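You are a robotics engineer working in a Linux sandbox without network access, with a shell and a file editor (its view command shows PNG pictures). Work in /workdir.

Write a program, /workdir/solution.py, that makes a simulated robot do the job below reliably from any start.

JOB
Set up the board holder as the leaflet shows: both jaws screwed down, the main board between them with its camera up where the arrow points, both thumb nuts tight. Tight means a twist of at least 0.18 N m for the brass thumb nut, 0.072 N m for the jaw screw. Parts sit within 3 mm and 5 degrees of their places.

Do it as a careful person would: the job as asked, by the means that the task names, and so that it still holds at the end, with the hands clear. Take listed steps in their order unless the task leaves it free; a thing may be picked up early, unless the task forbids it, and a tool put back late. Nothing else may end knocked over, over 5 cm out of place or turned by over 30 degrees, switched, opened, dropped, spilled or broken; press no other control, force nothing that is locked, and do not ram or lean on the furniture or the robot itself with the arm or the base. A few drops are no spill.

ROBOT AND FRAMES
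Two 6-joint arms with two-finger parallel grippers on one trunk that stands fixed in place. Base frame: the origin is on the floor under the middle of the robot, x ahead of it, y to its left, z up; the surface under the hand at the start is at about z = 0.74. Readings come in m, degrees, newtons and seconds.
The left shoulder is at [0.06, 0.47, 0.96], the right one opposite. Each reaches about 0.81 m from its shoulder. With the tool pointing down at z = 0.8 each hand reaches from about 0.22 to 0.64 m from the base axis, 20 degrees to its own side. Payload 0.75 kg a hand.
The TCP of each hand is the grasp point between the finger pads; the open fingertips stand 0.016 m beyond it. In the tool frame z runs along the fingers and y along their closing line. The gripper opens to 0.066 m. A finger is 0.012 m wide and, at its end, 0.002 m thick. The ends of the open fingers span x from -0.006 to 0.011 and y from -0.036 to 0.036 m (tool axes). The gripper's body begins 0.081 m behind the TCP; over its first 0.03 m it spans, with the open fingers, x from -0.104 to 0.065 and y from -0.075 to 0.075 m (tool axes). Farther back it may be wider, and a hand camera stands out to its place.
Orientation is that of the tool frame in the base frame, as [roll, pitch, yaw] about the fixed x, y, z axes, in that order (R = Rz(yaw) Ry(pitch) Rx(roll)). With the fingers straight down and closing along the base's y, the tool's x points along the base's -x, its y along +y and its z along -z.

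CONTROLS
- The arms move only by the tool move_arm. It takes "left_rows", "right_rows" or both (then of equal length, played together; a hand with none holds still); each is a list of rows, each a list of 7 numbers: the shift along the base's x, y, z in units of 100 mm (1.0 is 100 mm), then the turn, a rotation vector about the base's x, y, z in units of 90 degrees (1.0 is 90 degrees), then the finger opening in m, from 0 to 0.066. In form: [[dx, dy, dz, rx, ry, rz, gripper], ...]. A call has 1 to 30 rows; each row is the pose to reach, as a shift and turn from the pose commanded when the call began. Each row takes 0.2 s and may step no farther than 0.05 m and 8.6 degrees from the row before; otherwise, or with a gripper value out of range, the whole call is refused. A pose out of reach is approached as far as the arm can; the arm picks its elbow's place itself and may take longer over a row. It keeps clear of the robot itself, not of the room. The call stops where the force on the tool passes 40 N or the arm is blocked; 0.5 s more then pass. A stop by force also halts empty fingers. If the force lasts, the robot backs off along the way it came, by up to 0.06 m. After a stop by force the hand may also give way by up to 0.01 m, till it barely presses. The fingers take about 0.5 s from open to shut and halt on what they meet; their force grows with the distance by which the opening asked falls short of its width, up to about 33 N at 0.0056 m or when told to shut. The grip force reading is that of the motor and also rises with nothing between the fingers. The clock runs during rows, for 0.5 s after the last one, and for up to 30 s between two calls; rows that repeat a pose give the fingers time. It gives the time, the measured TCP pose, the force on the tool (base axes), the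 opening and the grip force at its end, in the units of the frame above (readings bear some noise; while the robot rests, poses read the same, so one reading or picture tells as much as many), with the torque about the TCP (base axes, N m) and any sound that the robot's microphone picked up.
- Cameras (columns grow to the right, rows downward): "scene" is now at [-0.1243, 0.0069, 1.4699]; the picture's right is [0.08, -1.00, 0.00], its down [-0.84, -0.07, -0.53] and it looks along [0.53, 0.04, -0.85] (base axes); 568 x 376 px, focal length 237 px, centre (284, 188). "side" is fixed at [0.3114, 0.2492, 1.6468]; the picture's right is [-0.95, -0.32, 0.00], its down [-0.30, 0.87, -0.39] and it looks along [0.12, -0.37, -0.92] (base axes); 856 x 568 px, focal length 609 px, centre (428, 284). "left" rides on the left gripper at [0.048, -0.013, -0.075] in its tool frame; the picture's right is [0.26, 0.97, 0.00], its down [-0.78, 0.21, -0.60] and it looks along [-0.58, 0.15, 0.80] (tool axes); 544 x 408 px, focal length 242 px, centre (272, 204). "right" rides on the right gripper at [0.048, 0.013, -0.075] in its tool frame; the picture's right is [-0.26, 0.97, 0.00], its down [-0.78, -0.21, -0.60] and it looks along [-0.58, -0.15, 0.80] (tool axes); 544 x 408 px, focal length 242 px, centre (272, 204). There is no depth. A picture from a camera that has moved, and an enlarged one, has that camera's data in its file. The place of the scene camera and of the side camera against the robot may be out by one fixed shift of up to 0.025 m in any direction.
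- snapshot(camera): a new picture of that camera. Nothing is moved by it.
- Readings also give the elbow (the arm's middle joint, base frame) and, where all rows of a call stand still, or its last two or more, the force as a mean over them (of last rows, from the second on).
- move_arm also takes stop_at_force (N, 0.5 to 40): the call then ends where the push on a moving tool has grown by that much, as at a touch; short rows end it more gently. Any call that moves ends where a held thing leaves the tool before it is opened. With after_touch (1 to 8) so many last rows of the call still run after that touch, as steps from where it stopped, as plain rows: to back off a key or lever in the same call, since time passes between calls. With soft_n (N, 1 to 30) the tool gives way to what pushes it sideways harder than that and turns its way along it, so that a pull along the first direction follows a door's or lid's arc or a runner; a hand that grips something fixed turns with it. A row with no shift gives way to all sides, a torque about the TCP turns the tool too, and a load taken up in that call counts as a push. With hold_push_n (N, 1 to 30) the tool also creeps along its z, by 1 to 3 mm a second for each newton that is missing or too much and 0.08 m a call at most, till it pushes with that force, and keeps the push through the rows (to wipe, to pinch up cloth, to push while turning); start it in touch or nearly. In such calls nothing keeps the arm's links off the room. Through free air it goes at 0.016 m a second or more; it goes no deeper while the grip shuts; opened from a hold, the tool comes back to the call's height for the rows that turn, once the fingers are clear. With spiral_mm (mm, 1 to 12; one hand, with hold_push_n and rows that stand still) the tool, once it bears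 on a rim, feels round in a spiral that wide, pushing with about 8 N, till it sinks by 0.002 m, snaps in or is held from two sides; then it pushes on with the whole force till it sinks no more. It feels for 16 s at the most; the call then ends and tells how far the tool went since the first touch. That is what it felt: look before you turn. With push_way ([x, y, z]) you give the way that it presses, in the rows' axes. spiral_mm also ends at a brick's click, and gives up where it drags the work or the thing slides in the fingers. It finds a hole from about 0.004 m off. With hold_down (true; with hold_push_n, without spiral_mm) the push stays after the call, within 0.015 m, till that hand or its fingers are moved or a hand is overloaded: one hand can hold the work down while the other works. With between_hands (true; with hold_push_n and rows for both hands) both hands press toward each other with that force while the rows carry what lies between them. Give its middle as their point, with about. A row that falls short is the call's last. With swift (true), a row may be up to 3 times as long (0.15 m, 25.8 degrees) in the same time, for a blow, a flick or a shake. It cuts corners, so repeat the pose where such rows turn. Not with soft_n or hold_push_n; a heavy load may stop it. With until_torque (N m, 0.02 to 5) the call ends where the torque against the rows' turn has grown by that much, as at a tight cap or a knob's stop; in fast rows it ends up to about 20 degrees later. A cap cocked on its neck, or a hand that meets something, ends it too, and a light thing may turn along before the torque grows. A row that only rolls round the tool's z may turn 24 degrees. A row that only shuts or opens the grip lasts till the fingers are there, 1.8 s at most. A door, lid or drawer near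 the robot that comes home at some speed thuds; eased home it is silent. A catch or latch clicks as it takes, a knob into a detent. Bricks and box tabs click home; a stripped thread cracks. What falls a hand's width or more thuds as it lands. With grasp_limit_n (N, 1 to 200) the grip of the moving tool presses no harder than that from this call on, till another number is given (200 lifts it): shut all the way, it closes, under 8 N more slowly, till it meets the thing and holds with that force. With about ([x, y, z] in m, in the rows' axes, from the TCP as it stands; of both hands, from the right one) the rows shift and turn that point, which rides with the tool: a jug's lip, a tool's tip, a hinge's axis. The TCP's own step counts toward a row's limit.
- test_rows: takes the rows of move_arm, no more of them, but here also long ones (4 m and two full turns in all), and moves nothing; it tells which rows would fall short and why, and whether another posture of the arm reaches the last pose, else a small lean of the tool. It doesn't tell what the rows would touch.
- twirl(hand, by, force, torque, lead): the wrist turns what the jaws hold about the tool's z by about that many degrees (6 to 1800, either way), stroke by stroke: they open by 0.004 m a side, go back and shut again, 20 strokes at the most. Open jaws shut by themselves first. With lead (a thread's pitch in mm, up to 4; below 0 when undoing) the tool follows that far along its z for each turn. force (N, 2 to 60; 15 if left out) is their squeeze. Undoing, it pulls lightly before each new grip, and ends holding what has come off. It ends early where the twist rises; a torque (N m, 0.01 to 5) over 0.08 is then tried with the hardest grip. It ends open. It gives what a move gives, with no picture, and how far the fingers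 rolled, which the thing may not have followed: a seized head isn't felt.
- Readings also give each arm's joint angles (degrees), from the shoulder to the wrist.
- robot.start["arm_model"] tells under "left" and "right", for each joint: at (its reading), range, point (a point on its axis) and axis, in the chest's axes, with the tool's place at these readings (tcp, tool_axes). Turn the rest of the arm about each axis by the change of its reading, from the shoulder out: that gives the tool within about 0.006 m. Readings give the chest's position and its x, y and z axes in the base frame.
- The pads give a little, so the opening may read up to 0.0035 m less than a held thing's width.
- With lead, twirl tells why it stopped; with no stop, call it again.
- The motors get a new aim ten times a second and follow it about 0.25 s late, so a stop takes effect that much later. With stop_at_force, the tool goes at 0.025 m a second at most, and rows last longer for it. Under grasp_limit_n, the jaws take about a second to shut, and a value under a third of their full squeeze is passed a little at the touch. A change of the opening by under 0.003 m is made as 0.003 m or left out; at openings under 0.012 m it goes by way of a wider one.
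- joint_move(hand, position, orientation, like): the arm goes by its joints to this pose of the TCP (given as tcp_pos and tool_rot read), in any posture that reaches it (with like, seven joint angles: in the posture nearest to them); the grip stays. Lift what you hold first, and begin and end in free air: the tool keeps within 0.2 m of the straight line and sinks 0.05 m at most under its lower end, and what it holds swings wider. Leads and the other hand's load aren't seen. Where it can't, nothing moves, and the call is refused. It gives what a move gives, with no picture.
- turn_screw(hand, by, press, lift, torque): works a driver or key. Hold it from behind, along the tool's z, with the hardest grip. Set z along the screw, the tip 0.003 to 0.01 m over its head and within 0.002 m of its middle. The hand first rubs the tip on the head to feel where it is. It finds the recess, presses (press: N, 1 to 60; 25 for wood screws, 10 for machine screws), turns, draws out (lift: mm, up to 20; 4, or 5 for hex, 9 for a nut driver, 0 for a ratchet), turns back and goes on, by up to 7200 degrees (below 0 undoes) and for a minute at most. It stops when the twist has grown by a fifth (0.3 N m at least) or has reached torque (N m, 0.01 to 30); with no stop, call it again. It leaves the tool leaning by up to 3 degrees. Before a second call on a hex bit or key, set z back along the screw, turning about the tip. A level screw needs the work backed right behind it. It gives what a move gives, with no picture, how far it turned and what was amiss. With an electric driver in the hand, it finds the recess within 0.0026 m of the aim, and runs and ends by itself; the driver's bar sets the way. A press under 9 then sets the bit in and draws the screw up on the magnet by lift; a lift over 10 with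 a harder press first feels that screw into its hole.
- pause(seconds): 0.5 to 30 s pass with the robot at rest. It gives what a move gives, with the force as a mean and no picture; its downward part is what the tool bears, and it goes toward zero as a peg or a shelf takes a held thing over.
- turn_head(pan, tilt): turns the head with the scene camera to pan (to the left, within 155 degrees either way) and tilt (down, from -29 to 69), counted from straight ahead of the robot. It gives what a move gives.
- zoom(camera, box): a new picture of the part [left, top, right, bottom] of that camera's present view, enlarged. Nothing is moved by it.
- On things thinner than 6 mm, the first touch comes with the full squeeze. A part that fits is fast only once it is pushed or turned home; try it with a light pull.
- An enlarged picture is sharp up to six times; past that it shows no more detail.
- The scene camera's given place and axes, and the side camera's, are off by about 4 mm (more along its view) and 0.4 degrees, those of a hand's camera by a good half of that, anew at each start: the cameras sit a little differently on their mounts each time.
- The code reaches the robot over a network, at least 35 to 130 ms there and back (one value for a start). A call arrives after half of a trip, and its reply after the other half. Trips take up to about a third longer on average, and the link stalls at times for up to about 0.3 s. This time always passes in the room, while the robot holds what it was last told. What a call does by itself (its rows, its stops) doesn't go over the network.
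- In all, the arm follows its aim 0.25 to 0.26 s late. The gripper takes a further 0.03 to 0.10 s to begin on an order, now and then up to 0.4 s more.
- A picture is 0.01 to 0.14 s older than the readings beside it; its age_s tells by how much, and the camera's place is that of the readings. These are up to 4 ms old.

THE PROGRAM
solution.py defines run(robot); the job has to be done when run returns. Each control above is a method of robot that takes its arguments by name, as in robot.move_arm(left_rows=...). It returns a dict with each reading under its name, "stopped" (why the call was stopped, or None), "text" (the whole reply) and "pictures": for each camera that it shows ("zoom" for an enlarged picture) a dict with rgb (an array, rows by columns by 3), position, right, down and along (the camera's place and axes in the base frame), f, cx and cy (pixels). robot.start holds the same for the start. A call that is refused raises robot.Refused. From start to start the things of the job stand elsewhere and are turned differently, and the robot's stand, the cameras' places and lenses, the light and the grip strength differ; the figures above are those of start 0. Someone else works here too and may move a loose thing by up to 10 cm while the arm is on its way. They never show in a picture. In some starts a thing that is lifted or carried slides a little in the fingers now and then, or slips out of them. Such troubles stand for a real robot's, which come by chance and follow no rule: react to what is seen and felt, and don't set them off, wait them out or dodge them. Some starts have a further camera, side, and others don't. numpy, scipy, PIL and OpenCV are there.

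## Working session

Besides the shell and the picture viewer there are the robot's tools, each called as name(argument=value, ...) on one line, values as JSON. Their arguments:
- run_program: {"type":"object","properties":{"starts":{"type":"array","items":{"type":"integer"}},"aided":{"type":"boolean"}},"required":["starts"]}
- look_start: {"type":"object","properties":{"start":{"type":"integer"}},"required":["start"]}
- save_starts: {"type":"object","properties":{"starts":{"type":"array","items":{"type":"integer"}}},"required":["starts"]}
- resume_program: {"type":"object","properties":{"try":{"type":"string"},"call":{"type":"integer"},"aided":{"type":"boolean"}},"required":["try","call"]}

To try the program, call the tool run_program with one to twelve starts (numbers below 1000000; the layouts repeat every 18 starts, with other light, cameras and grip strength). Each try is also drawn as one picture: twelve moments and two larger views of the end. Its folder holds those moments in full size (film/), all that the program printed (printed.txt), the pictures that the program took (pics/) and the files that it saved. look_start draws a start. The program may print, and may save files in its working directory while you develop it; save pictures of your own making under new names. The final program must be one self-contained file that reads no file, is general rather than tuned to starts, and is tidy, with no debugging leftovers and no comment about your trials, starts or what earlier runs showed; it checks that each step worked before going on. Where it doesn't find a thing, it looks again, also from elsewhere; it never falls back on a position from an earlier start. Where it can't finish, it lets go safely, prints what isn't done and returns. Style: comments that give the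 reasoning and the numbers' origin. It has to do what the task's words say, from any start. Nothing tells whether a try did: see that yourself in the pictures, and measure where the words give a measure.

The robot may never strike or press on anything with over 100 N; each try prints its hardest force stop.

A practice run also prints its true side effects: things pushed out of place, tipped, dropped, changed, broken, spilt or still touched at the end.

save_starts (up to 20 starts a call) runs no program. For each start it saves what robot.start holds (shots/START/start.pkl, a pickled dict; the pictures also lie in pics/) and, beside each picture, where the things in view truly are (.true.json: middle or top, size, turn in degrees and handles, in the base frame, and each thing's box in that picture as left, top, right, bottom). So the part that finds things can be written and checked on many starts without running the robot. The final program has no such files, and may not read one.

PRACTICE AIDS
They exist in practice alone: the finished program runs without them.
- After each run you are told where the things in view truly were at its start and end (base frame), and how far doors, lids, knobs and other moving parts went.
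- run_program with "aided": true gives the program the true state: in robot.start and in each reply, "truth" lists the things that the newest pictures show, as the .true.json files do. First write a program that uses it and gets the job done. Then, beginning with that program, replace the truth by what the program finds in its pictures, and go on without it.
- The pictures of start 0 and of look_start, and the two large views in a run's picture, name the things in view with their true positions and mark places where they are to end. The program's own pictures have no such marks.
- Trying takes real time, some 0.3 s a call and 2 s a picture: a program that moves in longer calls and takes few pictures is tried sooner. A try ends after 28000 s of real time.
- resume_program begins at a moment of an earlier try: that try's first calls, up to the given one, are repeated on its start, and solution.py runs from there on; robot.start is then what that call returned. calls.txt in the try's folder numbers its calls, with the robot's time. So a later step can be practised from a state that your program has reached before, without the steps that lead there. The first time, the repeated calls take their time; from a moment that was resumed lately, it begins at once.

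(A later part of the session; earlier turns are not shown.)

```bash
cd /workdir; cat src/h_hands.py
```

```text
# ----------------------------------------------------------------------------------------------
# Handling: taking a part, setting it into its seat, and turning it
# ----------------------------------------------------------------------------------------------

LEVEL = (0.006, 0.006)   # radians by which a part that stands flat may seem to tilt


class Hands(Planner):
    def check(self, arm, reply=None):
        if arm.held and arm.width < arm.gripped - min(4, arm.gripped / 2):
            arm.held = None
            raise Trouble("it slipped out of the fingers")
        if reply and reply["stopped"]:
            raise Trouble("the %s arm was stopped: %s" % (arm.side, reply["stopped"]))

    def rise(self, arm):
        """Straight up to the carrying height, or by the shoulder alone at the end of the reach."""
        low = min([lowest(gripper(round(arm.width)), arm.pose)]
                  + [lowest(thing.shape.solids, thing.pose) for thing in [arm.held] if thing])
        lack = TABLE + CARRY - low
        if lack > 8 and arm.outline(lifted(arm.pose, lack)) is not None:
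            self.check(arm, arm.go(lifted(arm.pose, lack / 4), lifted(arm.pose, lack)))
        elif lack > 8:
            self.check(arm, arm.drive([arm.q - np.eye(6)[1] * lack / 700 * k for k in (0.3, 1)]))

    def travel(self, arm, T, grip=None):
        """Over to T, coming down on it from the carrying height."""
        for other in self.arms:
            if other is not arm:
                self.park(other)
        self.rise(arm)
        low = min([lowest(gripper(round(arm.width)), T)]
                  + [lowest(thing.shape.solids, T @ arm.hold) for thing in [arm.held] if thing])
        over = lifted(T, max(0.0, TABLE + CARRY - low))
        over = over if arm.outline(over) is not None else lifted(T, max(0.0, TABLE + STUD_TOP + 5 - low))
        arm.parked = False
        self.check(arm, arm.drive(self.route(arm, over) + [arm.joints(P) for P in between(over, T, 20)], grip))

    def park(self, arm):
        """Beside the mat, out of the head's view and of the other arm's way."""
        if not arm.parked:
            self.rise(arm)
            self.check(arm, arm.drive(self.route(arm, frame(posture(0, 0), (300, arm.sign * 400, 980)))))
            arm.parked = True

    def find_fingers(self, arm, view, reach):
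        """The fingers' outline tells where the hand's camera truly sits against them."""
        view.blockers, tool = [], inv(arm.eye)
        seen = fit(view, fingers_shape(arm.width), tool, reach, (tool, spread(2.5, rad(0.3))))
        self.note("eye", seen.share, gap(inv(seen.pose), arm.eye)[:3])
        if seen.share > 0.85:
            arm.eye = inv(seen.pose)

    def outlooks(self, arm, point, distance, swings):
        """Poses from which the hand's camera sees a point, one for each swing round it that is in reach."""
        bearing, probe, found = np.arctan2(*(point - arm.shoulder)[1::-1]), Thing(HOLDER, None), []
        for swing in swings:
            # The fingers hide the middle of the picture, so the point is put a little under it.
            axes = [posture(bearing + swing, lean) for lean in rad([10, 20, 30, 40])]
            poses = [frame(R, point - R @ (arm.eye[:3, 3] + distance * unit([-0.42, arm.sign * 0.08, 0.9]))) for R in axes]
            costs = [self.effort(arm, T, OPEN, probe) + 99 * (self.room(shift(25) @ T, OPEN)[1] < 19) for T in poses]
            found += [poses[np.argmin(costs)]] * bool(min(costs) < 20)
        return found

    def calibrate(self, arm):
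        """Looks at the holder from three sides, from so far off that no error can bring a knock."""
        good = 0
        for T in self.outlooks(arm, carry(self.holder.pose, UP * PLATE), 220, rad([0, 35, -35, 70, -70])):
            if good < 3:
                self.travel(arm, T, OPEN)
                good += self.register(self.picture(arm), 15 if good else 60)
        if not good:
            raise Trouble("the %s hand's camera doesn't make out the holder" % arm.side)
        arm.calibrated = True

    def spot(self, arm, thing, mm):
        """Finds a loose part in the hand's picture, within so many mm of where it should be."""
        mounted = self.mounted(thing)
        base = thing if mounted else thing.base or thing   # a screw in its block is found by the block
        if mounted:
            self.register(self.picture(arm))
            mm = 1.0 if thing.base in self.fitted else mm
        if base.shape is SCREW and tilt_of(base.pose) < 1:   # it stands in a jaw's hole
            seen = self.gauge(arm, base, base.pose, (0.6, 0.6, 1.0), 0.02, False)
        else:
            view = self.picture(arm, thing.middle, 2 * base.shape.solids[0].radius + 4 * mm + 20)
            tilt = (0.06, 0.06) if base.shape is BOARD or mounted else LEVEL
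            if base.shape is SCREW:
                seen = self.silhouette(view, base, 2 * mm + 3)
                seen.place = max(aliases(SCREW, seen.place), key=lambda pose: np.trace(inv(pose) @ base.pose))
            else:
                seen = self.match(view, base, (mm, mm, mm if mounted else min(mm, 1.5)), (*tilt, mm / 60), 4 * mm * (mm > 3))
        self.note("spot", seen.share, gap(seen.place, base.pose), view=seen.view, things=[(base, seen.place)])
        if seen.good:
            self.relocate(base, seen.place)
        if not seen.good or base is not thing and self.match(seen.view, thing, 0.4, (0.03, 0.03, 0.001)).share < 0.5:
            self.doubts.append(thing.middle)
            if not (mounted and seen.share > 0.35):   # a poor fit, yet something is there
                thing.base = None
            raise Trouble("it isn't where it was")

    def inspect(self, arm, view):
        """Finds how the part sits in the fingers. It can slide and swing between the pads only."""
        thing, pads = arm.held, arm.pose @ shift(*TIP - UP * 2)
        loose = (1.5, 0.4, 1.5), (0.02, 0.06, 0.03), pads
        seen = self.match(view, thing, *loose[:2], axes=pads)
        if seen.share < 0.8:
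            slides = [frame(exp([0, swing, 0]), (x, 0, z)) for swing in rad(np.arange(-36, 37, 9))
                      for x, z in ((0, 0), (4, 0), (-4, 0), (0, 4))]
            seen = self.recognise(view, thing, [pads @ slide @ inv(pads) @ thing.pose for slide in slides], *loose)
            # A dark screw shows poorly between the black fingers; it helps if it is just where it should be.
            off = gap(seen.place, thing.pose)
            seen.good |= seen.share > 0.56 and seen.count > 20 and norm(off[:3]) < 2.5 and norm(off[3:]) < rad(5)
        self.note("held", seen.share, seen.count, gap(seen.place, thing.pose), view=view, things=[(thing, seen.place)])
        if seen.good:
            arm.hold = inv(arm.pose) @ seen.place
            arm.update()
        return seen.good

    def close_up(self, arm):
        return self.picture(arm, arm.held.middle, 3 * arm.held.shape.solids[0].radius + 20)

    def lower(self, arm, point, goal, depth, slack, expected=1.0):
        """Feels down with a point of the tool, which is to meet the goal within the slack, till it
        is so deep under it (True) or is held up (False). Each step that it doesn't follow adds
        about 1.4 N. Higher than a touch is expected, the shoulder's play is the likelier cause."""
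        def off():
            return carry(arm.pose, point) - goal

        idle = astray = 0
        while off()[2] > -depth:
            high = off()[2]
            miss = off()[:2] - arm.levers(point)[1] * max(high, 0)
            wait = norm(miss) > slack + 0.3 * max(0, high - 1.5) and high > -1.2
            if idle > (2 if high < expected else 6) or wait and astray > 3 and high < expected:
                return False
            wait &= astray <= 3
            aside = -0.6 * miss / max(1.0, norm(miss) / (1.5 if high < expected else 5)) * (norm(miss) > 0.7 * slack)
            self.check(arm, arm.step(point, -1.3 * (not wait), aside))
            self.note("  step", wait, miss, high)
            astray = astray + 1 if wait else 0
            idle = 0 if high - off()[2] > 0.4 else idle + (not wait)
        return True

    def back_off(self, arm, point, height):
        """Takes the push away and lifts a point of the tool to this height."""
        for count in range(6):
            lack = height - carry(arm.pose, point)[2]
            if lack > 1:
                if not count:
                    arm.ease()
                self.check(arm, arm.step(point, min(lack, 5)))

    def approach(self, arm, thing, grasp):
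        """Hovers over a part and looks at it and its close neighbours. Tells whether the plan holds."""
        planned = thing.pose @ grasp.pose
        self.travel(arm, lifted(planned, 45), grasp.opening)
        self.spot(arm, thing, 6)
        for other in self.loose:
            if other not in (thing, thing.base) and not other.base and clearance(
                    other.shape.solids, other.pose, thing.shape.solids, thing.pose) < 15:
                seen = self.match(self.picture(arm), other, (4, 4, 1.5), (*LEVEL, 0.07))
                self.note("neighbour", seen.share, gap(seen.place, other.pose))
                self.relocate(other, seen.place if seen.good else other.pose)
        T = thing.pose @ grasp.pose
        return norm(gap(T, planned)[3:]) < rad(12) and self.effort(arm, T, grasp.opening, thing) < np.inf

    def pick(self, arm, thing, grasp):
        """Takes a part and lifts it. Tells whether it could be seen how it sits in the fingers."""
        def at(z):
            return lifted(thing.pose @ grasp.pose, z)

        self.check(arm, arm.go(at(30), at(15)))
        self.spot(arm, thing, 1.5)
        self.check(arm, arm.go(at(9)))
        goal = carry(at(0), TIP)
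        if thing.shape is BOARD or tilt_of(thing.pose) > 1:   # so low that the tips have to touch down
            self.lower(arm, TIP, goal, 0.8, 1.0)
        else:
            self.lower(arm, TIP, goal, -0.6, 1.0, -1)
            self.back_off(arm, TIP, goal[2] - 1.5)
        if carry(arm.pose, TIP)[2] > goal[2] + 4:
            raise Trouble("the fingers don't get down to it")
        miss = inv(arm.pose) @ at(0)
        arm.pinch(0)
        self.note("grip", gap(miss, np.eye(4)), arm.width, arm.squeeze)
        if not -4 < arm.width - grasp.width < 2.5:
            arm.pinch(grasp.opening)
            raise Trouble("the fingers didn't get hold of it")
        # Closing centres the part between the pads and squares it up to them.
        arm.held, arm.gripped, arm.opening, thing.base = thing, arm.width, grasp.opening, None
        arm.hold = shift(*(carry(miss, TIP) - TIP) * (1, 0, 1)) @ inv(grasp.pose)
        arm.update()
        self.check(arm, arm.go(*(lifted(arm.pose, z) for z in (3, 7, 12, 18, 25, 34))))
        if self.inspect(arm, self.close_up(arm)):
            return True
        self.rise(arm)   # against another background
        return self.inspect(arm, self.close_up(arm))

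    def let_go(self, arm):
        arm.ease()
        arm.pinch(arm.opening)
        arm.held = None
        arm.go(lifted(arm.pose, 6), lifted(arm.pose, 25))

    def put(self, arm, seat):
        """Sets the held part into its seat; it stays in the fingers. The joints jitter by about
        1 mm, more than the holes' clearance, so the part is touched down and slid till it drops in."""
        thing = arm.held
        _, chosen, pose = self.way_in(arm, seat)
        mouth = carry(pose, seat.point) + UP * seat.entry

        def at(*heights):
            cost, _, pose = self.way_in(arm, seat, [chosen])
            if cost == np.inf:
                raise Trouble("it can't be set down as it sits in the fingers")
            return [shift(*(mouth - carry(pose, seat.point) + UP * z)) @ pose @ inv(arm.hold) for z in heights]

        def off():
            return carry(thing.pose, seat.point) - mouth

        def height():
            return off()[2]

        def look(anew=False):
            if anew or thing.shape is not SCREW:
                self.register(self.picture(arm))
            view = self.picture(arm, mouth + UP * 9, 70) if thing.shape is SCREW else self.close_up(arm)
            self.inspect(arm, view)
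            if seat.guide.shape is JAW:   # the hole is the jaw's, and the jaw can shift on its stud
                seen = self.match(view, seat.guide, 0.7, (*LEVEL, 0.02))
                self.note("guide", seen.share, gap(seen.place, seat.guide.pose))
                mouth[:] = carry(seen.place if seen.good else seat.guide.pose, (HOLE_X - JAW_X, 0, JAW_HIGH))

        def point():
            return carry(arm.hold, seat.point)

        def sink(around):
            """Down the stud or the hole, centred anew wherever it sticks. A screw that hasn't gone in
            by its own width would topple when let go."""
            mouth[:] += around
            for again in range(3):
                if height() > 10 - seat.entry + seat.slack or again:
                    arm.ease()
                    self.check(arm, arm.go(*at(*np.arange(height() - 1, 6 - seat.entry, -5),
                                               min(height() - 0.5, seat.slack + 4 - seat.entry))))
                self.lower(arm, point(), mouth, seat.entry - seat.slack + 2.5 * (not seat.slack), 1.0, 2 - seat.entry)
                self.note("down", off(), seat.entry)
                if height() < seat.slack + 2 - seat.entry:
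                    return True
            return thing.shape is not SCREW

        self.travel(arm, *at(20))
        if seat.guide is None:
            self.check(arm, arm.go(*at(12, 6)))
            self.lower(arm, point(), mouth, 8, 5, 2.5)
            return
        look(True)
        self.check(arm, arm.go(*at(14, 9)))
        caught = min(2.8, seat.entry - 1.5)   # deeper than any chamfer or error of sight
        slack = 0.6 if thing.shape is SCREW else 0.9
        for attempt in range(12):
            look(attempt % 3 == 0)
            if norm(gap(*at(0), arm.pose)[3:]) > rad(3):   # it has swung between the pads
                self.check(arm, arm.go(*at(14, 12, 9)))
                look(True)
            # Where the first tries miss, the sight may be out: the later ones spiral round the mouth.
            around = exp(UP * 2.4 * attempt)[0] * slack * np.sqrt(max(0, attempt - 2))
            self.lower(arm, point(), mouth + around, caught, slack)
            self.note("stop", off())
            look()
            self.note("caught?", off())
            if height() < -1:
                self.lower(arm, point(), mouth + around, caught, slack)
            if height() < -caught and sink(around):
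                return
            self.back_off(arm, point(), mouth[2] + 6)
        raise Trouble("it doesn't go in")

    def gauge(self, arm, thing, pose, mm, turn, anew=True):
        """Looks at a part on the holder that should be at about this pose."""
        if anew:
            self.register(self.picture(arm))
        view = self.picture(arm, carry(pose, thing.shape.solids[0].middle), 3 * thing.shape.solids[0].radius + 20)
        guesses = [lifted(pose, z) for z in (0, -1.5, 1.5, 3, 5, 8)]
        # A short search as well, since a wide one can be drawn off by the rails' bright edges.
        seen = max((self.recognise(view, thing, guesses, np.minimum(mm, most), turn) for most in (0.7, 9)), key=Fit.worth)
        self.note("gauge", seen.share, gap(seen.place, pose), view=view, things=[(thing, seen.place)])
        return seen

    def ready(self, arm):
        if not arm.calibrated:
            self.calibrate(arm)


class Turning:
    """Runs a screw or a thumb nut down its thread by strokes of the fingers, and tightens it."""

    def __init__(self, hands, thing):
        self.hands, self.thing, self.nut = hands, thing, thing.shape is NUT
        self.pitch, self.width, self.opening = (1.0, 2 * NUT_R, 39) if self.nut else (0.8, 2 * HEAD_R, 21)   # M6, M5
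        self.home, self.axis = TABLE + DECK + (0.4 if self.nut else -SHANK), shift(*thing.pose[:2, 3])
        self.arm, self.lean, self.first, self.last = hands.sweep(thing, *self.span(self.home), self.opening)

    @property
    def left(self):
        """How far it still has to go down."""
        return self.thing.pose[2, 3] - self.home

    def span(self, z):
        """From the fingertips' height up to the top of what they hold, for the part at z."""
        if self.nut:
            return z + 7, z + NUT_HIGH
        return max(z + SHANK - 2.5, TABLE + DECK + 0.2), z + SHANK + HEAD

    def at(self, heading, z=0.0):
        return shift(z=z) @ self.axis @ pinch_pose(0, 0, *self.span(self.thing.pose[2, 3]), heading, self.lean)

    def measure(self, anew=True):
        seen = self.hands.gauge(self.arm, self.thing, self.thing.pose, (0.25, 0.25, 1.0), (0.01, 0.01, 0.001), anew)
        if seen.good:
            self.thing.pose = lifted(self.axis, max(self.home, seen.place[2, 3]))
        return seen

    def recess(self):
        """The look of the screw's cross, as a pattern to compare with another."""
        seen = self.measure(False)
        x, y = np.meshgrid(*[np.arange(-2.75, 2.8, 0.25)] * 2)
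        P = seen.place[:3, 3] + np.stack([x, y, 0 * x + SHANK + HEAD - 0.3], -1)
        light = np.log(seen.view.colour(seen.view.pixel(carry(inv(seen.view.camera), P))).sum(-1) + 60)
        detail = (cv2.GaussianBlur(light, (0, 0), 1.0) - cv2.GaussianBlur(light, (0, 0), 4.0))[np.hypot(x, y) < 2.3]
        return unit(detail - detail.mean()) * seen.good

    def holds(self):
        """The pads give by 1.2 to 1.8 mm on a good hold."""
        return -2.0 < self.arm.width - self.width < 0.5

    def swing(self, poses):
        """Turns till the twist grows by a little over the task's, and tells whether it did."""
        return "torque" in (self.arm.follow(poses, pressing=True, until_torque=0.23)["stopped"] or "")

    def slip(self, poses):
        """Turns all the way, however the pads slip."""
        return not self.arm.follow(poses, pressing=True)["stopped"]

    def wrench(self, poses):
        """Turns step by step, reading the twist at rest, and tells whether it rose to 0.3 N m: the
        task's 0.18, the joints' friction (0.06) and twice the reading's noise (0.03)."""
        most = 0.0
        for pose in poses:
            if most < 0.36 and self.slip([pose]):
                most = max(most, self.arm.twist)
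        self.hands.note("twist", most)
        return most > 0.3

    def stroke(self, first, last, turn, slack):
        """One grip and turn. Tells how far the fingers went with a good hold, and what the turn found."""
        hands, arm = self.hands, self.arm
        goal, touching = carry(self.at(first), TIP), not self.nut and self.left < 2.2
        floor = goal[2] - 1 - self.nut * min(self.left, 3)   # any lower, the fingers would foul a jaw's brackets
        for _ in range(3):   # the shoulder may overshoot either way
            # Once little of the screw's head is left to hold, the tips go down on the jaw.
            hands.lower(arm, TIP, goal, *((-0.6, slack) if touching else (-1.0, slack, -1)))
            hands.back_off(arm, TIP, floor)
            if carry(arm.pose, TIP)[2] < goal[2] + 2.5:
                break
        miss = carry(inv(flat(*carry(self.at(first), TIP), first)), carry(arm.pose, TIP))   #dbg
        arm.pinch(0)
        # It follows the thread, 1 mm ahead, which keeps a light push on it.
        before, angles = arm.pose, np.linspace(0, first - last, int(deg(first - last) / 7.5) + 2)[1:]
        found = self.holds() and turn([self.at(first - a, -1 - self.pitch * a / 2 / np.pi) for a in angles])
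        turned, held = wrap(yaw_of(before @ inv(arm.pose)) - 1.5) + 1.5, self.holds()
        hands.note("stroke", turn == self.wrench or slack < 1, deg(turned), miss, arm.width, arm.twist, found and turn != self.slip and "torque")
        self.thing.pose = lifted(self.thing.pose, -min(self.left, self.pitch * turned / 2 / np.pi))
        arm.ease()
        arm.pinch(self.opening)
        back = np.linspace(first - turned, first, int(abs(deg(turned)) / 7.5) + 2)
        hands.check(arm, arm.follow([self.at(heading, 4.5 + self.nut) for heading in back]))
        return turned * held, found and held

    def run_down(self):
        """Long strokes, with a look about once a turn, till it is seen or felt to be down. They end
        well short of the nut's seat, since a stop on torque comes up to 20 degrees late."""
        since, lowest_yet, idle, enough = 0.0, self.left, 0, 1.3 if self.nut else 0.1
        for _ in range(90):
            if self.left < enough and self.nut:
                return
            turned, stopped = self.stroke(self.first, self.last, *((self.swing, 2.2) if self.nut else (self.slip, 1.3)))
            stopped &= self.nut
            since += turned
            if since > rad(300) or stopped or not turned or self.left < enough:
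                if self.measure().good and self.left < enough + min(0.3 + 0.4 * stopped + 0.2 * idle, 1.1):
                    return
                idle = 0 if self.left < lowest_yet - 0.3 else idle + 1
                since, lowest_yet = 0.0, lowest_yet if idle else self.left
                if idle > 7:
                    break
        raise Trouble("it doesn't run down its thread")

    def nut_tight(self):
        """The pads slip on the knurl till they meet a rib, one in 30 degrees; then the wrist feels
        the twist. It has to be felt in three strokes."""
        firm = 0
        for _ in range(24):
            firm += self.stroke(self.first, self.last, self.wrench, 2.0)[1]
            if firm == 3:
                return True
        return False

    def screw_tight(self):
        """The screw's twist is too small to feel, but the pads slip on its head only at about 0.1 N m.
        It is tight when its cross stays put under short, well aimed strokes; seven of them make up
        for a poor hold in some."""
        middle, half = (self.first + self.last) / 2, min(rad(20), (self.first - self.last) / 2)
        self.hands.check(self.arm, self.arm.follow(
            [self.at(heading, 4.5) for heading in np.linspace(self.first, middle + half, 12)]))
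        firm, cross = 0, self.recess()
        for _ in range(30):
            turned, _ = self.stroke(middle + half, middle - half, self.slip, 0.8)
            before, cross = cross, self.recess()
            firm += turned > half and before @ cross > 0.75
            self.hands.note("cross", before @ cross)
            if firm == 7:
                return True
        return False

    def tighten(self):
        self.hands.ready(self.arm)
        self.arm.opening = self.opening
        for heading in (self.last, self.first):   # looks from both ends set the arm's model right
            self.hands.travel(self.arm, self.at(heading, 22), self.opening)
            self.measure()
        self.arm.go(self.at(self.first, 10), self.at(self.first, 6))
        self.run_down()
        if not (self.nut_tight() if self.nut else self.screw_tight()):
            raise Trouble("it can't be felt to be tight")
        self.arm.go(lifted(self.arm.pose, 6), lifted(self.arm.pose, 22))
        if self.measure().good and self.left > 1.3:
            raise Trouble("it is stuck short of its seat")
```

```bash
cd /workdir; cat src/d_arm.py src/i_job.py; cat hook.py
```

```text
# ----------------------------------------------------------------------------------------------
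# An arm: where its hand truly is, and how to get it somewhere in spite of the joints' friction
# ----------------------------------------------------------------------------------------------

JOINTS = [0, 1, 3, 4, 5, 6]   # of the seven readings, the third belongs to no joint
OPEN = 66.0
WRIST = np.array([0.0, 0.0, -200.0])   # where the wrist's axes meet, in the tool frame
STRAIGHTEST = 12.0                     # degrees of bend that the elbow always keeps


def short(value, enough, scale):
    """A cost that grows with the square of what a value lacks."""
    return (max(0.0, enough - value) / scale) ** 2


def posture(heading, lean):
    """Tool axes for fingers that lean from straight down toward the heading and close across it."""
    return exp(UP * heading) @ exp([0, -lean, 0]) @ np.diag([-1.0, 1.0, -1.0])


def between(A, B, mm=30.0, degrees=7.0):
    """Poses along the straight way from A to B, without A."""
    d = gap(B, A)
    n = int(np.ceil(max(norm(d[:3]) / mm, deg(norm(d[3:])) / degrees, 1e-6)))
    return [nudge(A, d * (k + 1) / n) for k in range(n)]


class Arm:
    """The readings come from the motors and miss the true hand by some mm and degrees. A Kalman
    filter learns that from each picture of the holder. Its state: six joint offsets, the shoulder's
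    mounting, the hand's mounting, and a remainder that holds only near the present posture."""

    PRIOR = np.r_[rad([2.0] * 6), 15, 15, 3, rad([0.7, 0.7, 1.5]), [2.0] * 3, rad([0.4] * 3),
                  0.5, 0.5, 0.8, rad([0.15] * 3)]

    def __init__(self, bench, side):
        self.bench, self.side, self.sign, start = bench, side, 1 if side == "left" else -1, bench.robot.start
        model, chest = start["arm_model"][side], np.array(start["chest position"])
        self.zero = rad(np.array(model["at"])[JOINTS])
        self.limits = rad(np.array(model["range"])[JOINTS])
        self.points = (np.array(model["point"])[JOINTS] + chest) * 1000
        self.axes = unit(np.array(model["axis"])[JOINTS])
        self.end = frame(Rotation.from_matrix(np.array(model["tool_axes"]).T).as_matrix(),
                         (np.array(model["tcp"]) + chest) * 1000)
        self.shoulder = self.points[1]
        self.upper, self.fore = norm(self.points[2] - self.shoulder), norm(carry(self.end, WRIST) - self.points[2])
        self.crank = np.arccos(unit(self.points[2] - self.shoulder)[2]) - self.zero[1]   # of the upper arm
        self.x, self.P = np.zeros(24), np.diag(self.PRIOR ** 2)
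        self.grip, self.opening, self.held, self.q, self.parked, self.calibrated = OPEN, OPEN, None, None, False, False
        self.read(start)
        self.goal, self.lag = self.q, np.zeros(6)   # the angles last asked for; the aim's lead on them
        self.commanded = posture(yaw_of(self.told) + np.pi, 0)   # the hands begin straight down
        self.lens = View(start["pictures"][side])
        self.eye = inv(self.told) @ self.lens.told   # the camera in the tool frame

    def chain(self, q):
        T, axes, points = np.eye(4), [], []
        for axis, point, angle in zip(self.axes, self.points, q - self.zero):
            axes.append(T[:3, :3] @ axis)
            points.append(T[:3, :3] @ point + T[:3, 3])
            R = exp(axis * angle)
            T = T @ frame(R, point - R @ point)
        T = T @ self.end
        return T, np.c_[np.cross(axes, T[:3, 3] - points), axes].T

    def truly(self, q):
        T, J = self.chain(q + self.x[:6])
        return nudge(self.mount @ T @ self.hand, self.x[18:]), J

    def outline(self, T):
        """The joint angles for T in closed form, elbow up and wrist bent down; None if too far."""
        T = inv(self.mount) @ nudge(T, -self.x[18:]) @ inv(self.hand)
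        x, y, z = carry(T, WRIST) - self.shoulder
        cosine = (x * x + y * y + z * z - self.upper ** 2 - self.fore ** 2) / (2 * self.upper * self.fore)
        if abs(cosine) > np.cos(rad(STRAIGHTEST)):
            return None
        waist, bend = np.arctan2(y, x), np.arccos(cosine)
        rise = np.arctan2(np.hypot(x, y), z) - np.arctan2(self.fore * np.sin(bend), self.upper + self.fore * cosine)
        M = (exp(UP * waist) @ exp([0, rise + bend, 0])).T @ T[:3, :3]
        way = self.axes[0, 2]
        return np.array([way * waist, rise - self.crank, bend + self.crank, way * np.arctan2(M[1, 2], M[0, 2]),
                         np.arccos(np.clip(M[2, 2], -1, 1)), way * np.arctan2(M[2, 1], -M[2, 0])]) - self.x[:6]

    def strain(self, q):
        """What a posture costs: nothing well inside the arm's range, endless beyond it."""
        if q is None:
            return np.inf
        spare = deg(np.minimum(q - self.limits[:, 0], self.limits[:, 1] - q))
        bend, forearm, pitch = deg([q[2] + self.x[2] - self.crank, q[3], q[4]])
        if spare[1] < 0.8 or spare[3:].min() < 6 or pitch < 18 or abs(forearm) > 115:
            return np.inf
        return (short(spare[1], 7, 5) + short(spare[1], 3.8, 0.9) + short(spare[3:].min(), 20, 12)
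                + short(bend, 36, 14) + short(pitch, 40, 16) + 0.5 * (forearm / 90) ** 2)

    @staticmethod
    def solve(forward, T, q):
        for _ in range(12):
            F, J = forward(q)
            miss = gap(T, F)
            if norm(miss[:3]) < 0.02 and norm(miss[3:]) < 1e-4:
                break
            step = np.linalg.lstsq(J, miss, rcond=1e-6)[0]
            q = q + step * min(1, 0.2 / np.abs(step).max())
        return q

    def joints(self, T):
        """The joint angles that truly put the hand at T; at the end of the reach it leans a little."""
        tip = carry(T, TIP)
        axis = unit(np.cross(T[:3, 2], tip - self.shoulder))
        for lean in rad(np.arange(0, 8, 0.1)):
            leaning = swung(T, axis * lean, tip)
            q = self.outline(leaning)
            if q is not None and (np.abs(np.clip(q, *self.limits.T) - q) < 0.02).all():
                return self.solve(self.truly, leaning, q)
        raise Trouble("a pose is out of the %s arm's reach" % self.side)

    def read(self, reply):
        side = self.side
        self.width, self.squeeze = reply[side + "_gripper_width"] * 1000, reply[side + "_grasp_force"]
        self.twist = reply[side + "_wrist_torque"][2]
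        told = frame(Rotation.from_euler("xyz", reply[side + "_tool_rot"], degrees=True).as_matrix(),
                     np.array(reply[side + "_tcp_pos"]) * 1000)
        # The pose is read more finely than the angles are, so the angles are taken from it.
        q = self.solve(self.chain, told, rad(np.array(reply[side + "_joint angles"])[JOINTS]))
        if self.q is not None:
            keep = np.exp(-deg(norm(q - self.q)) / 40)
            self.x[18:] *= keep
            self.P[18:] *= keep
            self.P[:, 18:] *= keep
            self.P[18:, 18:] += np.diag(self.PRIOR[18:] ** 2) * (1 - keep ** 2)
        self.told, self.q = told, q
        self.update()

    def update(self):
        self.mount = nudge(shift(*self.shoulder), self.x[6:12]) @ shift(*-self.shoulder)
        self.hand = nudge(np.eye(4), self.x[12:18])
        self.pose = self.truly(self.q)[0]
        if self.held:
            self.held.pose = self.pose @ self.hold

    def sensitivity(self, point):
        """How the state moves and turns the hand, told about a point."""
        T, J = self.truly(self.q)
        H = np.hstack([J, about(self.shoulder, T[:3, 3]), np.kron(np.eye(2), T[:3, :3]), np.eye(6)])
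        return about(T[:3, 3], point) @ H

    def learn(self, seen, place):
        """Takes in the fit of a thing whose place is known."""
        x0 = self.x.copy()
        for _ in range(2):
            camera = self.pose @ self.eye
            turn = np.kron(np.eye(2), camera[:3, :3])
            noise = turn @ np.linalg.inv(seen.info + spread(30, 0.5)) @ turn.T
            H = self.sensitivity(place[:3, 3])
            gain = self.P @ H.T @ np.linalg.inv(H @ self.P @ H.T + noise)
            self.x = x0 + gain @ (gap(place, camera @ seen.pose) + H @ (self.x - x0))
            self.update()
        self.P = self.P - gain @ H @ self.P

    def play(self, q):
        """Friction holds a joint still while its aim moves within this half width, as measured by
        small steps to and fro. The shoulder's grows with the load, that is with the reach."""
        reach = norm((carry(self.chain(q)[0], WRIST) - self.shoulder)[:2])
        return rad([0.17, 0.00195 * reach, 0.4, 0.05, 0.15, 0.13])

    def send(self, aims, grips, **options):
        """Sends the motors' aims as rows, filled in so that none steps too far. Rows count from
        the commanded pose, which the hand sags from; that sag is kept, turning with the waist."""
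        aim, steps = self.goal + self.lag, []
        start = last = frame(self.commanded, self.chain(aim)[0][:3, 3])
        sag, waist = log(self.commanded @ self.chain(aim)[0][:3, :3].T), aim[0]

        def command(q):
            return nudge(self.chain(q)[0], np.r_[0, 0, 0, exp(self.axes[0] * (q[0] - waist)) @ sag])

        for to, grip in zip(aims, np.broadcast_to(self.grip if grips is None else grips, len(aims))):
            d = gap(command(to), last)
            n = int(max(norm(d[:3]) / 45, deg(norm(d[3:])) / 8)) + 1
            steps += [(command(aim + (to - aim) * (k + 1) / n), grip) for k in range(n)]
            aim, last = to, steps[-1][0]
        for k in range(0, len(steps), 30):
            rows = [[*(gap(T, start) / np.repeat([100, np.pi / 2], 3)), grip / 1000] for T, grip in steps[k:k + 30]]
            start, self.grip = steps[k:k + 30][-1]
            reply = self.bench.call("move_arm", **{self.side + "_rows": np.array(rows).tolist()}, **options)
            self.commanded = (self.told if reply["stopped"] else start)[:3, :3]
            if reply["stopped"]:
                break
        return reply

    def drive(self, angles, grips=None, pressing=False, **options):
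        """One call through these joint angles. A joint that turns back has its aim taken across its
        play. In free air the move starts from where the arm is; when pressing, from where it was
        last sent, since what it falls short by is then the push."""
        if not pressing:
            self.goal = self.q
        q, lag, aims = self.goal, self.lag, []
        for to in angles:
            moves = ((to - q) * lag > 0) | (np.abs(to - q) > rad([0.03, 0.08, 0.1, 0.1, 0.1, 0.1]))
            lag = np.where(moves, np.sign(to - q) * self.play(to), lag)
            if not aims and abs(lag[1] - self.lag[1]) > rad(0.3):   # the shoulder would set off late
                aims.append(q + np.r_[self.lag[0], lag[1], self.lag[2:]])
            q = np.where(moves, to, q)
            aims.append(q + lag)
        reply = self.send(aims, grips, **options)
        self.goal, self.lag = (self.q, 0 * lag) if reply["stopped"] else (q, lag)
        return reply

    def pinch(self, grip, **options):
        """Only the fingers move; such a row lasts till they are there."""
        return self.send([self.goal + self.lag], grip, **options)

    def ease(self):
        """Takes the push away, so that the hand doesn't spring when it lets go."""
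        self.send([self.q], None)
        self.goal, self.lag = self.q, 0 * self.lag

    def follow(self, poses, grips=None, pressing=False, **options):
        return self.drive([self.joints(T) for T in poses], grips, pressing, **options)

    def go(self, *stations, grip=None, pressing=False, **options):
        poses = [self.truly(self.goal)[0] if pressing else self.pose]
        for T in stations:
            poses += between(poses[-1], T)
        return self.follow(poses[1:], grip, pressing, **options)

    def levers(self, point):
        """How each joint moves a point of the tool; and how far it goes aside with each mm that the
        shoulder alone lifts it."""
        T, J = self.truly(self.q)
        J = (about(T[:3, 3], carry(T, point)) @ J)[:3]
        return J, J[:2, 1] / J[2, 1]

    def step(self, point, up, aside=(0, 0)):
        """Shifts the aim of a point of the tool, whether or not it has followed so far: up by the
        shoulder alone, aside by the wrist alone. In a straight step the wrist would swing out
        wherever the shoulder sticks or something is in the way."""
        J, slant = self.levers(point)
        W = J[:2, 3:5] - np.outer(slant, J[2, 3:5])
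        wrist = np.linalg.solve(W.T @ W + 900 * np.eye(2), W.T @ aside)
        return self.drive([self.goal + np.r_[0, up / J[2, 1], 0, wrist, 0]], pressing=True)


# ----------------------------------------------------------------------------------------------
# The job, in the leaflet's order
# ----------------------------------------------------------------------------------------------

# Each step is a part and the end of the holder that it goes to: 1 where the arrow points, or -1.
STEPS = [(JAW, -1), (JAW, 1), (SCREW, 1), (SCREW, -1), (BOARD, 0), (NUT, -1), (NUT, 1)]
GAZES = [(0, 52), (-14, 46), (14, 58), (0, 40)]   # the head's pan and tilt, in degrees


class Job(Hands):
    def __init__(self, robot):
        super().__init__(robot)
        self.todo = list(STEPS)

    def look_round(self, shape):
        """The loose parts of a shape. It looks with the head first, then with each hand's camera."""
        def found():
            return [thing for thing in self.loose if thing.shape is shape and self.trusted(thing)]

        for arm in self.arms:
            self.park(arm)
        for gaze in GAZES:
            chart = self.overview(*gaze)
            if self.holder is None and self.find_holder(chart):
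                chart = self.overview(*gaze)
            if self.holder and (self.leaflet or self.find_leaflet(chart)):
                for jaw in self.fitted[:2] if shape is SCREW and SCREW in self.before else ():
                    self.peek(jaw)
                self.survey(chart)
                if shape in self.before:
                    self.search(chart, shape, fallen=True)
                self.note("survey", [(thing.shape.name, thing.middle.round()) for thing in self.loose])
                if found():
                    return found()
        if not self.leaflet:
            raise Trouble("the holder and its leaflet aren't in view")
        for arm in self.arms:
            self.ready(arm)
            for y in (200, 0, -130):
                self.scan(arm, shape, self.holder.pose[:3, 3] + (0, arm.sign * y, 0))
                if found():
                    return found()
        self.doubts = []
        raise Trouble("no loose %s is to be had" % shape.name)

    def peek(self, jaw):
        """Looks whether a screw stands in a jaw's hole: one that slips out right over it drops back in."""
        def blue(*circle):
            return np.median(tints(view.colour(view.pixel(carry(seen.pose, ring(*circle)))[None]))[..., BLUE])

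        hole = self.hole(jaw).pose
        if any(thing.base is jaw for thing in self.fitted):
            return
        view = self.picture(None, hole[:3, 3], 150)
        seen = self.match(view, jaw, (4, 4, 1), (*LEVEL, 0.02))
        if seen.good and blue(HOLE_X - JAW_X, 0, SHANK + HEAD - 1, 2) > 0.5 * blue(5, 0, JAW_HIGH, 8):
            self.loose = [thing for thing in self.loose if thing.base is not jaw]   # no head hides the jaw's top
        elif seen.good and not self.screw_in(jaw):
            screw, there = Thing(SCREW, hole, jaw), seen.place @ inv(jaw.pose) @ hole
            if self.recognise(view, screw, [lifted(there, z) for z in (0, 2, 4)], (0.6, 0.6, 1.0), 0.02).share > 0.6:
                self.loose.append(screw)

    def scan(self, arm, shape, point):
        """Searches the mat round a point from above, where the head can't see behind the holder."""
        poses = self.outlooks(arm, point, 230, rad([0, 40, -40, 80, -80]))
        if poses:
            self.travel(arm, poses[0], OPEN)
            chart = Chart(self.picture(arm))
            for thing in self.things:
                chart.cover(thing, 1)
            for kind in (BLOCK, SCREW) if shape is SCREW else (shape,):
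                self.search(chart, kind)
            if shape is not SCREW:
                self.search(chart, shape, fallen=True)

    def seat(self, shape, end):
        H = self.holder.pose
        if shape is JAW:
            return Seat(JAW, H @ flat(end * JAW_X, 0, PLATE, np.pi * (end < 0)), self.holder,
                        STUD_TOP - PLATE, (STUD_X - JAW_X, 0, 0))
        if shape is SCREW:
            return self.hole(max(self.fitted[:2], key=lambda jaw: end * (inv(H) @ jaw.pose)[0, 3]))
        if shape is BOARD:
            return Seat(BOARD, H @ shift(z=DECK), self.holder, BRACKET)
        return Seat(NUT, H @ shift(end * STUD_X, 0, NUT_START), self.holder, STUD_TOP - NUT_START)

    def sits(self, arm, thing, seat):
        """Looks whether the part that was let go sits as it should. If it lies askew, it stays a
        loose part, to be taken again; if it isn't there, it has to be searched for."""
        shape = thing.shape
        due = flat(*seat.pose[:3, 3], yaw_of(thing.pose)) if shape in (SCREW, NUT) else seat.pose
        # Sideways and upward in mm, and tilt in degrees. A jaw on a rail tilts by 3.8 degrees and a
        # board on a bracket by 2.3; the jaw's screw hole has to lie over the plate's.
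        aside, high, tilt = {JAW: (1.1, 1.6, 2.2), BOARD: (2.5, 1.2, 1.9), NUT: (1.6, 3.5, 7), SCREW: (1.8, 6, 8)}[shape]
        point = (HOLE_X - JAW_X, 0, 0) if shape is JAW else (0, 0, 0)
        for again in range(3):
            if again:   # from higher up, more of the holder shows
                self.check(arm, arm.go(lifted(arm.pose, 20)))
            seen = self.gauge(arm, thing, due, 1.5 + again, 0.04)
            if seen.good:
                thing.pose, thing.base = seen.place, seat.guide
                off = carry(seen.place, point) - carry(due, point)
                if norm(off[:2]) < aside and off[2] < high and deg(tilt_of(seen.place)) < tilt:
                    thing.pose = flat(*seen.place[:2, 3], due[2, 3], yaw_of(seen.place)) if shape is JAW else due
                    return
        raise Trouble("it sits askew" if thing.base else "it isn't to be seen in its place")

    def leg(self, shape, seat):
        """Takes a loose part to the seat and returns it, or only to a halt if no hand reaches both."""
        things = self.look_round(shape)
        mounted = [thing for thing in things if self.mounted(thing)]
        if mounted or shape is not SCREW:   # the one that is on the holder already, or on the seat's side
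            things = [max(mounted or things, key=lambda thing: thing.pose[1, 3] * (seat.pose - self.holder.pose)[1, 3])]
        for _ in range(6):   # what a hand's camera finds may call for another plan
            thing, arm, grasp, alias, to = self.plan(things, seat)
            thing.pose = aliases(shape, thing.pose)[alias]
            if not arm.calibrated:
                self.calibrate(arm)
            elif self.approach(arm, thing, grasp):
                break
        else:
            raise Trouble("no plan for it holds")
        self.before.setdefault(shape, self.chart)
        if not self.pick(arm, thing, grasp) and to.guide:
            raise Trouble("it doesn't sit in the fingers as it should")
        self.put(arm, to)
        self.let_go(arm)
        if to.guide:
            self.sits(arm, thing, to)
        if to is seat:
            self.loose.remove(thing)
            self.fitted.append(thing)
            return thing

    def recover(self):
        """Lays down on the mat whatever a hand holds, and gets the hands clear."""
        for arm in self.arms:
            if not arm.parked:
                arm.ease()
            if arm.held:
                halts = [halt for halt in self.halts(arm.held) if not halt.guide]
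                self.put(arm, min(halts, key=lambda halt: halt.cost + self.way_in(arm, halt)[0]))
                self.let_go(arm)
            elif arm.grip == 0:
                self.let_go(arm)
            self.rise(arm)

    def persist(self, what, step, tries):
        """Repeats a step, clearing up after each mishap, till it gives a result or keeps failing alike."""
        troubles, self.mishaps, self.doubts = [], [], []
        while tries and not (len(troubles) > 5 and len(set(troubles[-6:])) == 1):
            tries -= 1
            try:
                self.recover()
                result = step()
                if result:
                    return result
            except Trouble as trouble:
                troubles.append(str(trouble))
                self.mishaps += [(arm, arm.pose) for arm in self.arms if not arm.parked]
                print("The %s: %s." % (what, trouble))
        raise Trouble("the %s can't be done" % what)

    def tighten(self, thing):
        Turning(self, thing).tighten()
        return True

    def mount(self, shape, end):
        thing = self.persist(shape.name, lambda: self.leg(shape, self.seat(shape, end)), 14)
        if shape in (SCREW, NUT):
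            self.persist(shape.name, lambda: self.tighten(thing), 3)

    def finish(self):
        try:
            if self.leaflet is None:
                self.persist("first look", lambda: self.look_round(JAW), 2)
            while self.todo:
                self.mount(*self.todo[0])
                self.todo.pop(0)
        except Trouble as trouble:
            print("Giving up, as %s. Not done: %s." % (trouble, ", ".join(shape.name for shape, _ in self.todo)))
        for arm in self.arms:
            try:
                self.persist("clearing away", lambda: self.park(arm) or True, 3)
            except Trouble:
                print("The %s arm isn't parked." % arm.side)

    def work(self):
        for arm in self.arms:
            self.find_fingers(arm, arm.lens, (24, 12, 6, 3, 2))
        self.finish()


def run(robot):
    Job(robot).work()
"""development logging and checkpoints around the source parts"""
exec(open('/workdir/dev.py').read())
import traceback
_n=[0];_log=open('log.txt','w');_t0=time.time();_calls=[0,0.0]
def _fmt(w):
    if isinstance(w,np.ndarray) and w.shape==(6,): w=w*[1,1,1,57.3,57.3,57.3]
    if isinstance(w,np.ndarray): return '['+' '.join('%.2f'%x if abs(w).max()<.9 else '%.1f'%x for x in w.ravel())+']'
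    if isinstance(w,(float,np.floating)): return '%.2f'%w
    if isinstance(w,(list,tuple)): return '('+' '.join(map(_fmt,w))+')'
    return str(w)[:300]
def _note(self,*words,view=None,things=()):
    if words[0]=='survey': words=('survey',' '.join('%s(%d,%d,%d)'%(n[-3:],*p) for n,p in words[1]))
    line=' '.join(map(_fmt,words))
    if view is not None:
        _n[0]+=1;line+=' #%d'%_n[0]
        im=draw(view,[(t.shape,inv(view.camera)@p,self.hiders(view,t)) for t,p in things],text='%d %s'%(_n[0],words[0]))
        Image.fromarray(im).save('d%03d.jpg'%_n[0],quality=88)
    _log.write('c%d %s\n'%(_calls[0],line));_log.flush()
Planner.note=_note
_call=Bench.call
def call(self,control,**a):
    r=_call(self,control,**a);_calls[0]+=1;_calls[1]=r.get('clock',_calls[1]);globals()['LAST']=r
    if r.get('stopped') and 'torque' not in r['stopped']: _note(self,'STOP',r['stopped'])
    if 'truth' in r: globals()['TRUTH']=r['truth']
    return r
Bench.call=call
_reg=Bench.register
def register(self,view,span=0):
    old=view.arm.pose;g=_reg(self,view,span);self.note('reg',view.arm.side[0],g,gap(view.arm.pose,old),HL(view.arm.pose),**({} if g else dict(view=view,things=[(self.holder,self.holder.pose)])));return g
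Bench.register=register
def _save(self,name,args):
    dump('ck%d_%s.pkl'%(_calls[0],name),(self,name,args,_calls[0]),self.robot)
def _wrap(name):
    f=getattr(Job,name)
    def g(self,*a,**k):
        self.note('==',name,*[x.side if isinstance(x,Arm) else x.shape.name if isinstance(x,Thing) else x.name if isinstance(x,Shape) else HL(a[1].pose@x.pose) if isinstance(x,Grasp) else x.pose[:3,3] if isinstance(x,Seat) else x for x in a],'t=%d/%d'%(_calls[1],time.time()-_t0))
        if name in('mount','put','tighten'): _save(self,name,a)
        try: return f(self,*a,**k)
        except Trouble as e: self.note('!!',name,e);raise
    setattr(Job,name,g)
for _m in('mount','pick','put','tighten','calibrate','sits','scan'): _wrap(_m)
_run=run
def run(robot):
    try:
        if robot.start.get('clock',1)==0: _run(robot)
        else:
            path=open('/workdir/resume.txt').read().strip()
            job,name,args,_calls[0]=undump(path,robot)
            if os.path.exists('/workdir/probe.py'):
                exec(open('/workdir/probe.py').read(),globals());probe(job,*args)
            else:
                if name=='tighten': job.tighten(*args);job.todo.pop(0)
                job.finish()
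    except BaseException: s=traceback.format_exc();_log.write(s);print(s[-350:])
    _log.write('end t=%d/%d\n'%(_calls[1],time.time()-_t0));_log.flush()
_drive=Arm.drive;_moves=open('moves.txt','w')
def drive(self,angles,grips=None,pressing=False,**o):
    q0,g0,l0=self.q,self.goal,self.lag
    r=_drive(self,angles,grips,pressing,**o)
    _moves.write(json.dumps([_calls[0],self.side,bool(pressing),bool(r['stopped']),len(angles),bool(self.held)]+[np.round(deg(v),3).tolist() for v in(q0,g0,l0,self.goal,self.lag,self.q,self.play(self.q))]+[self.twist])+'\n');_moves.flush()
    return r
Arm.drive=drive
if os.path.exists('/workdir/steps.py'): exec(open('/workdir/steps.py').read())
```

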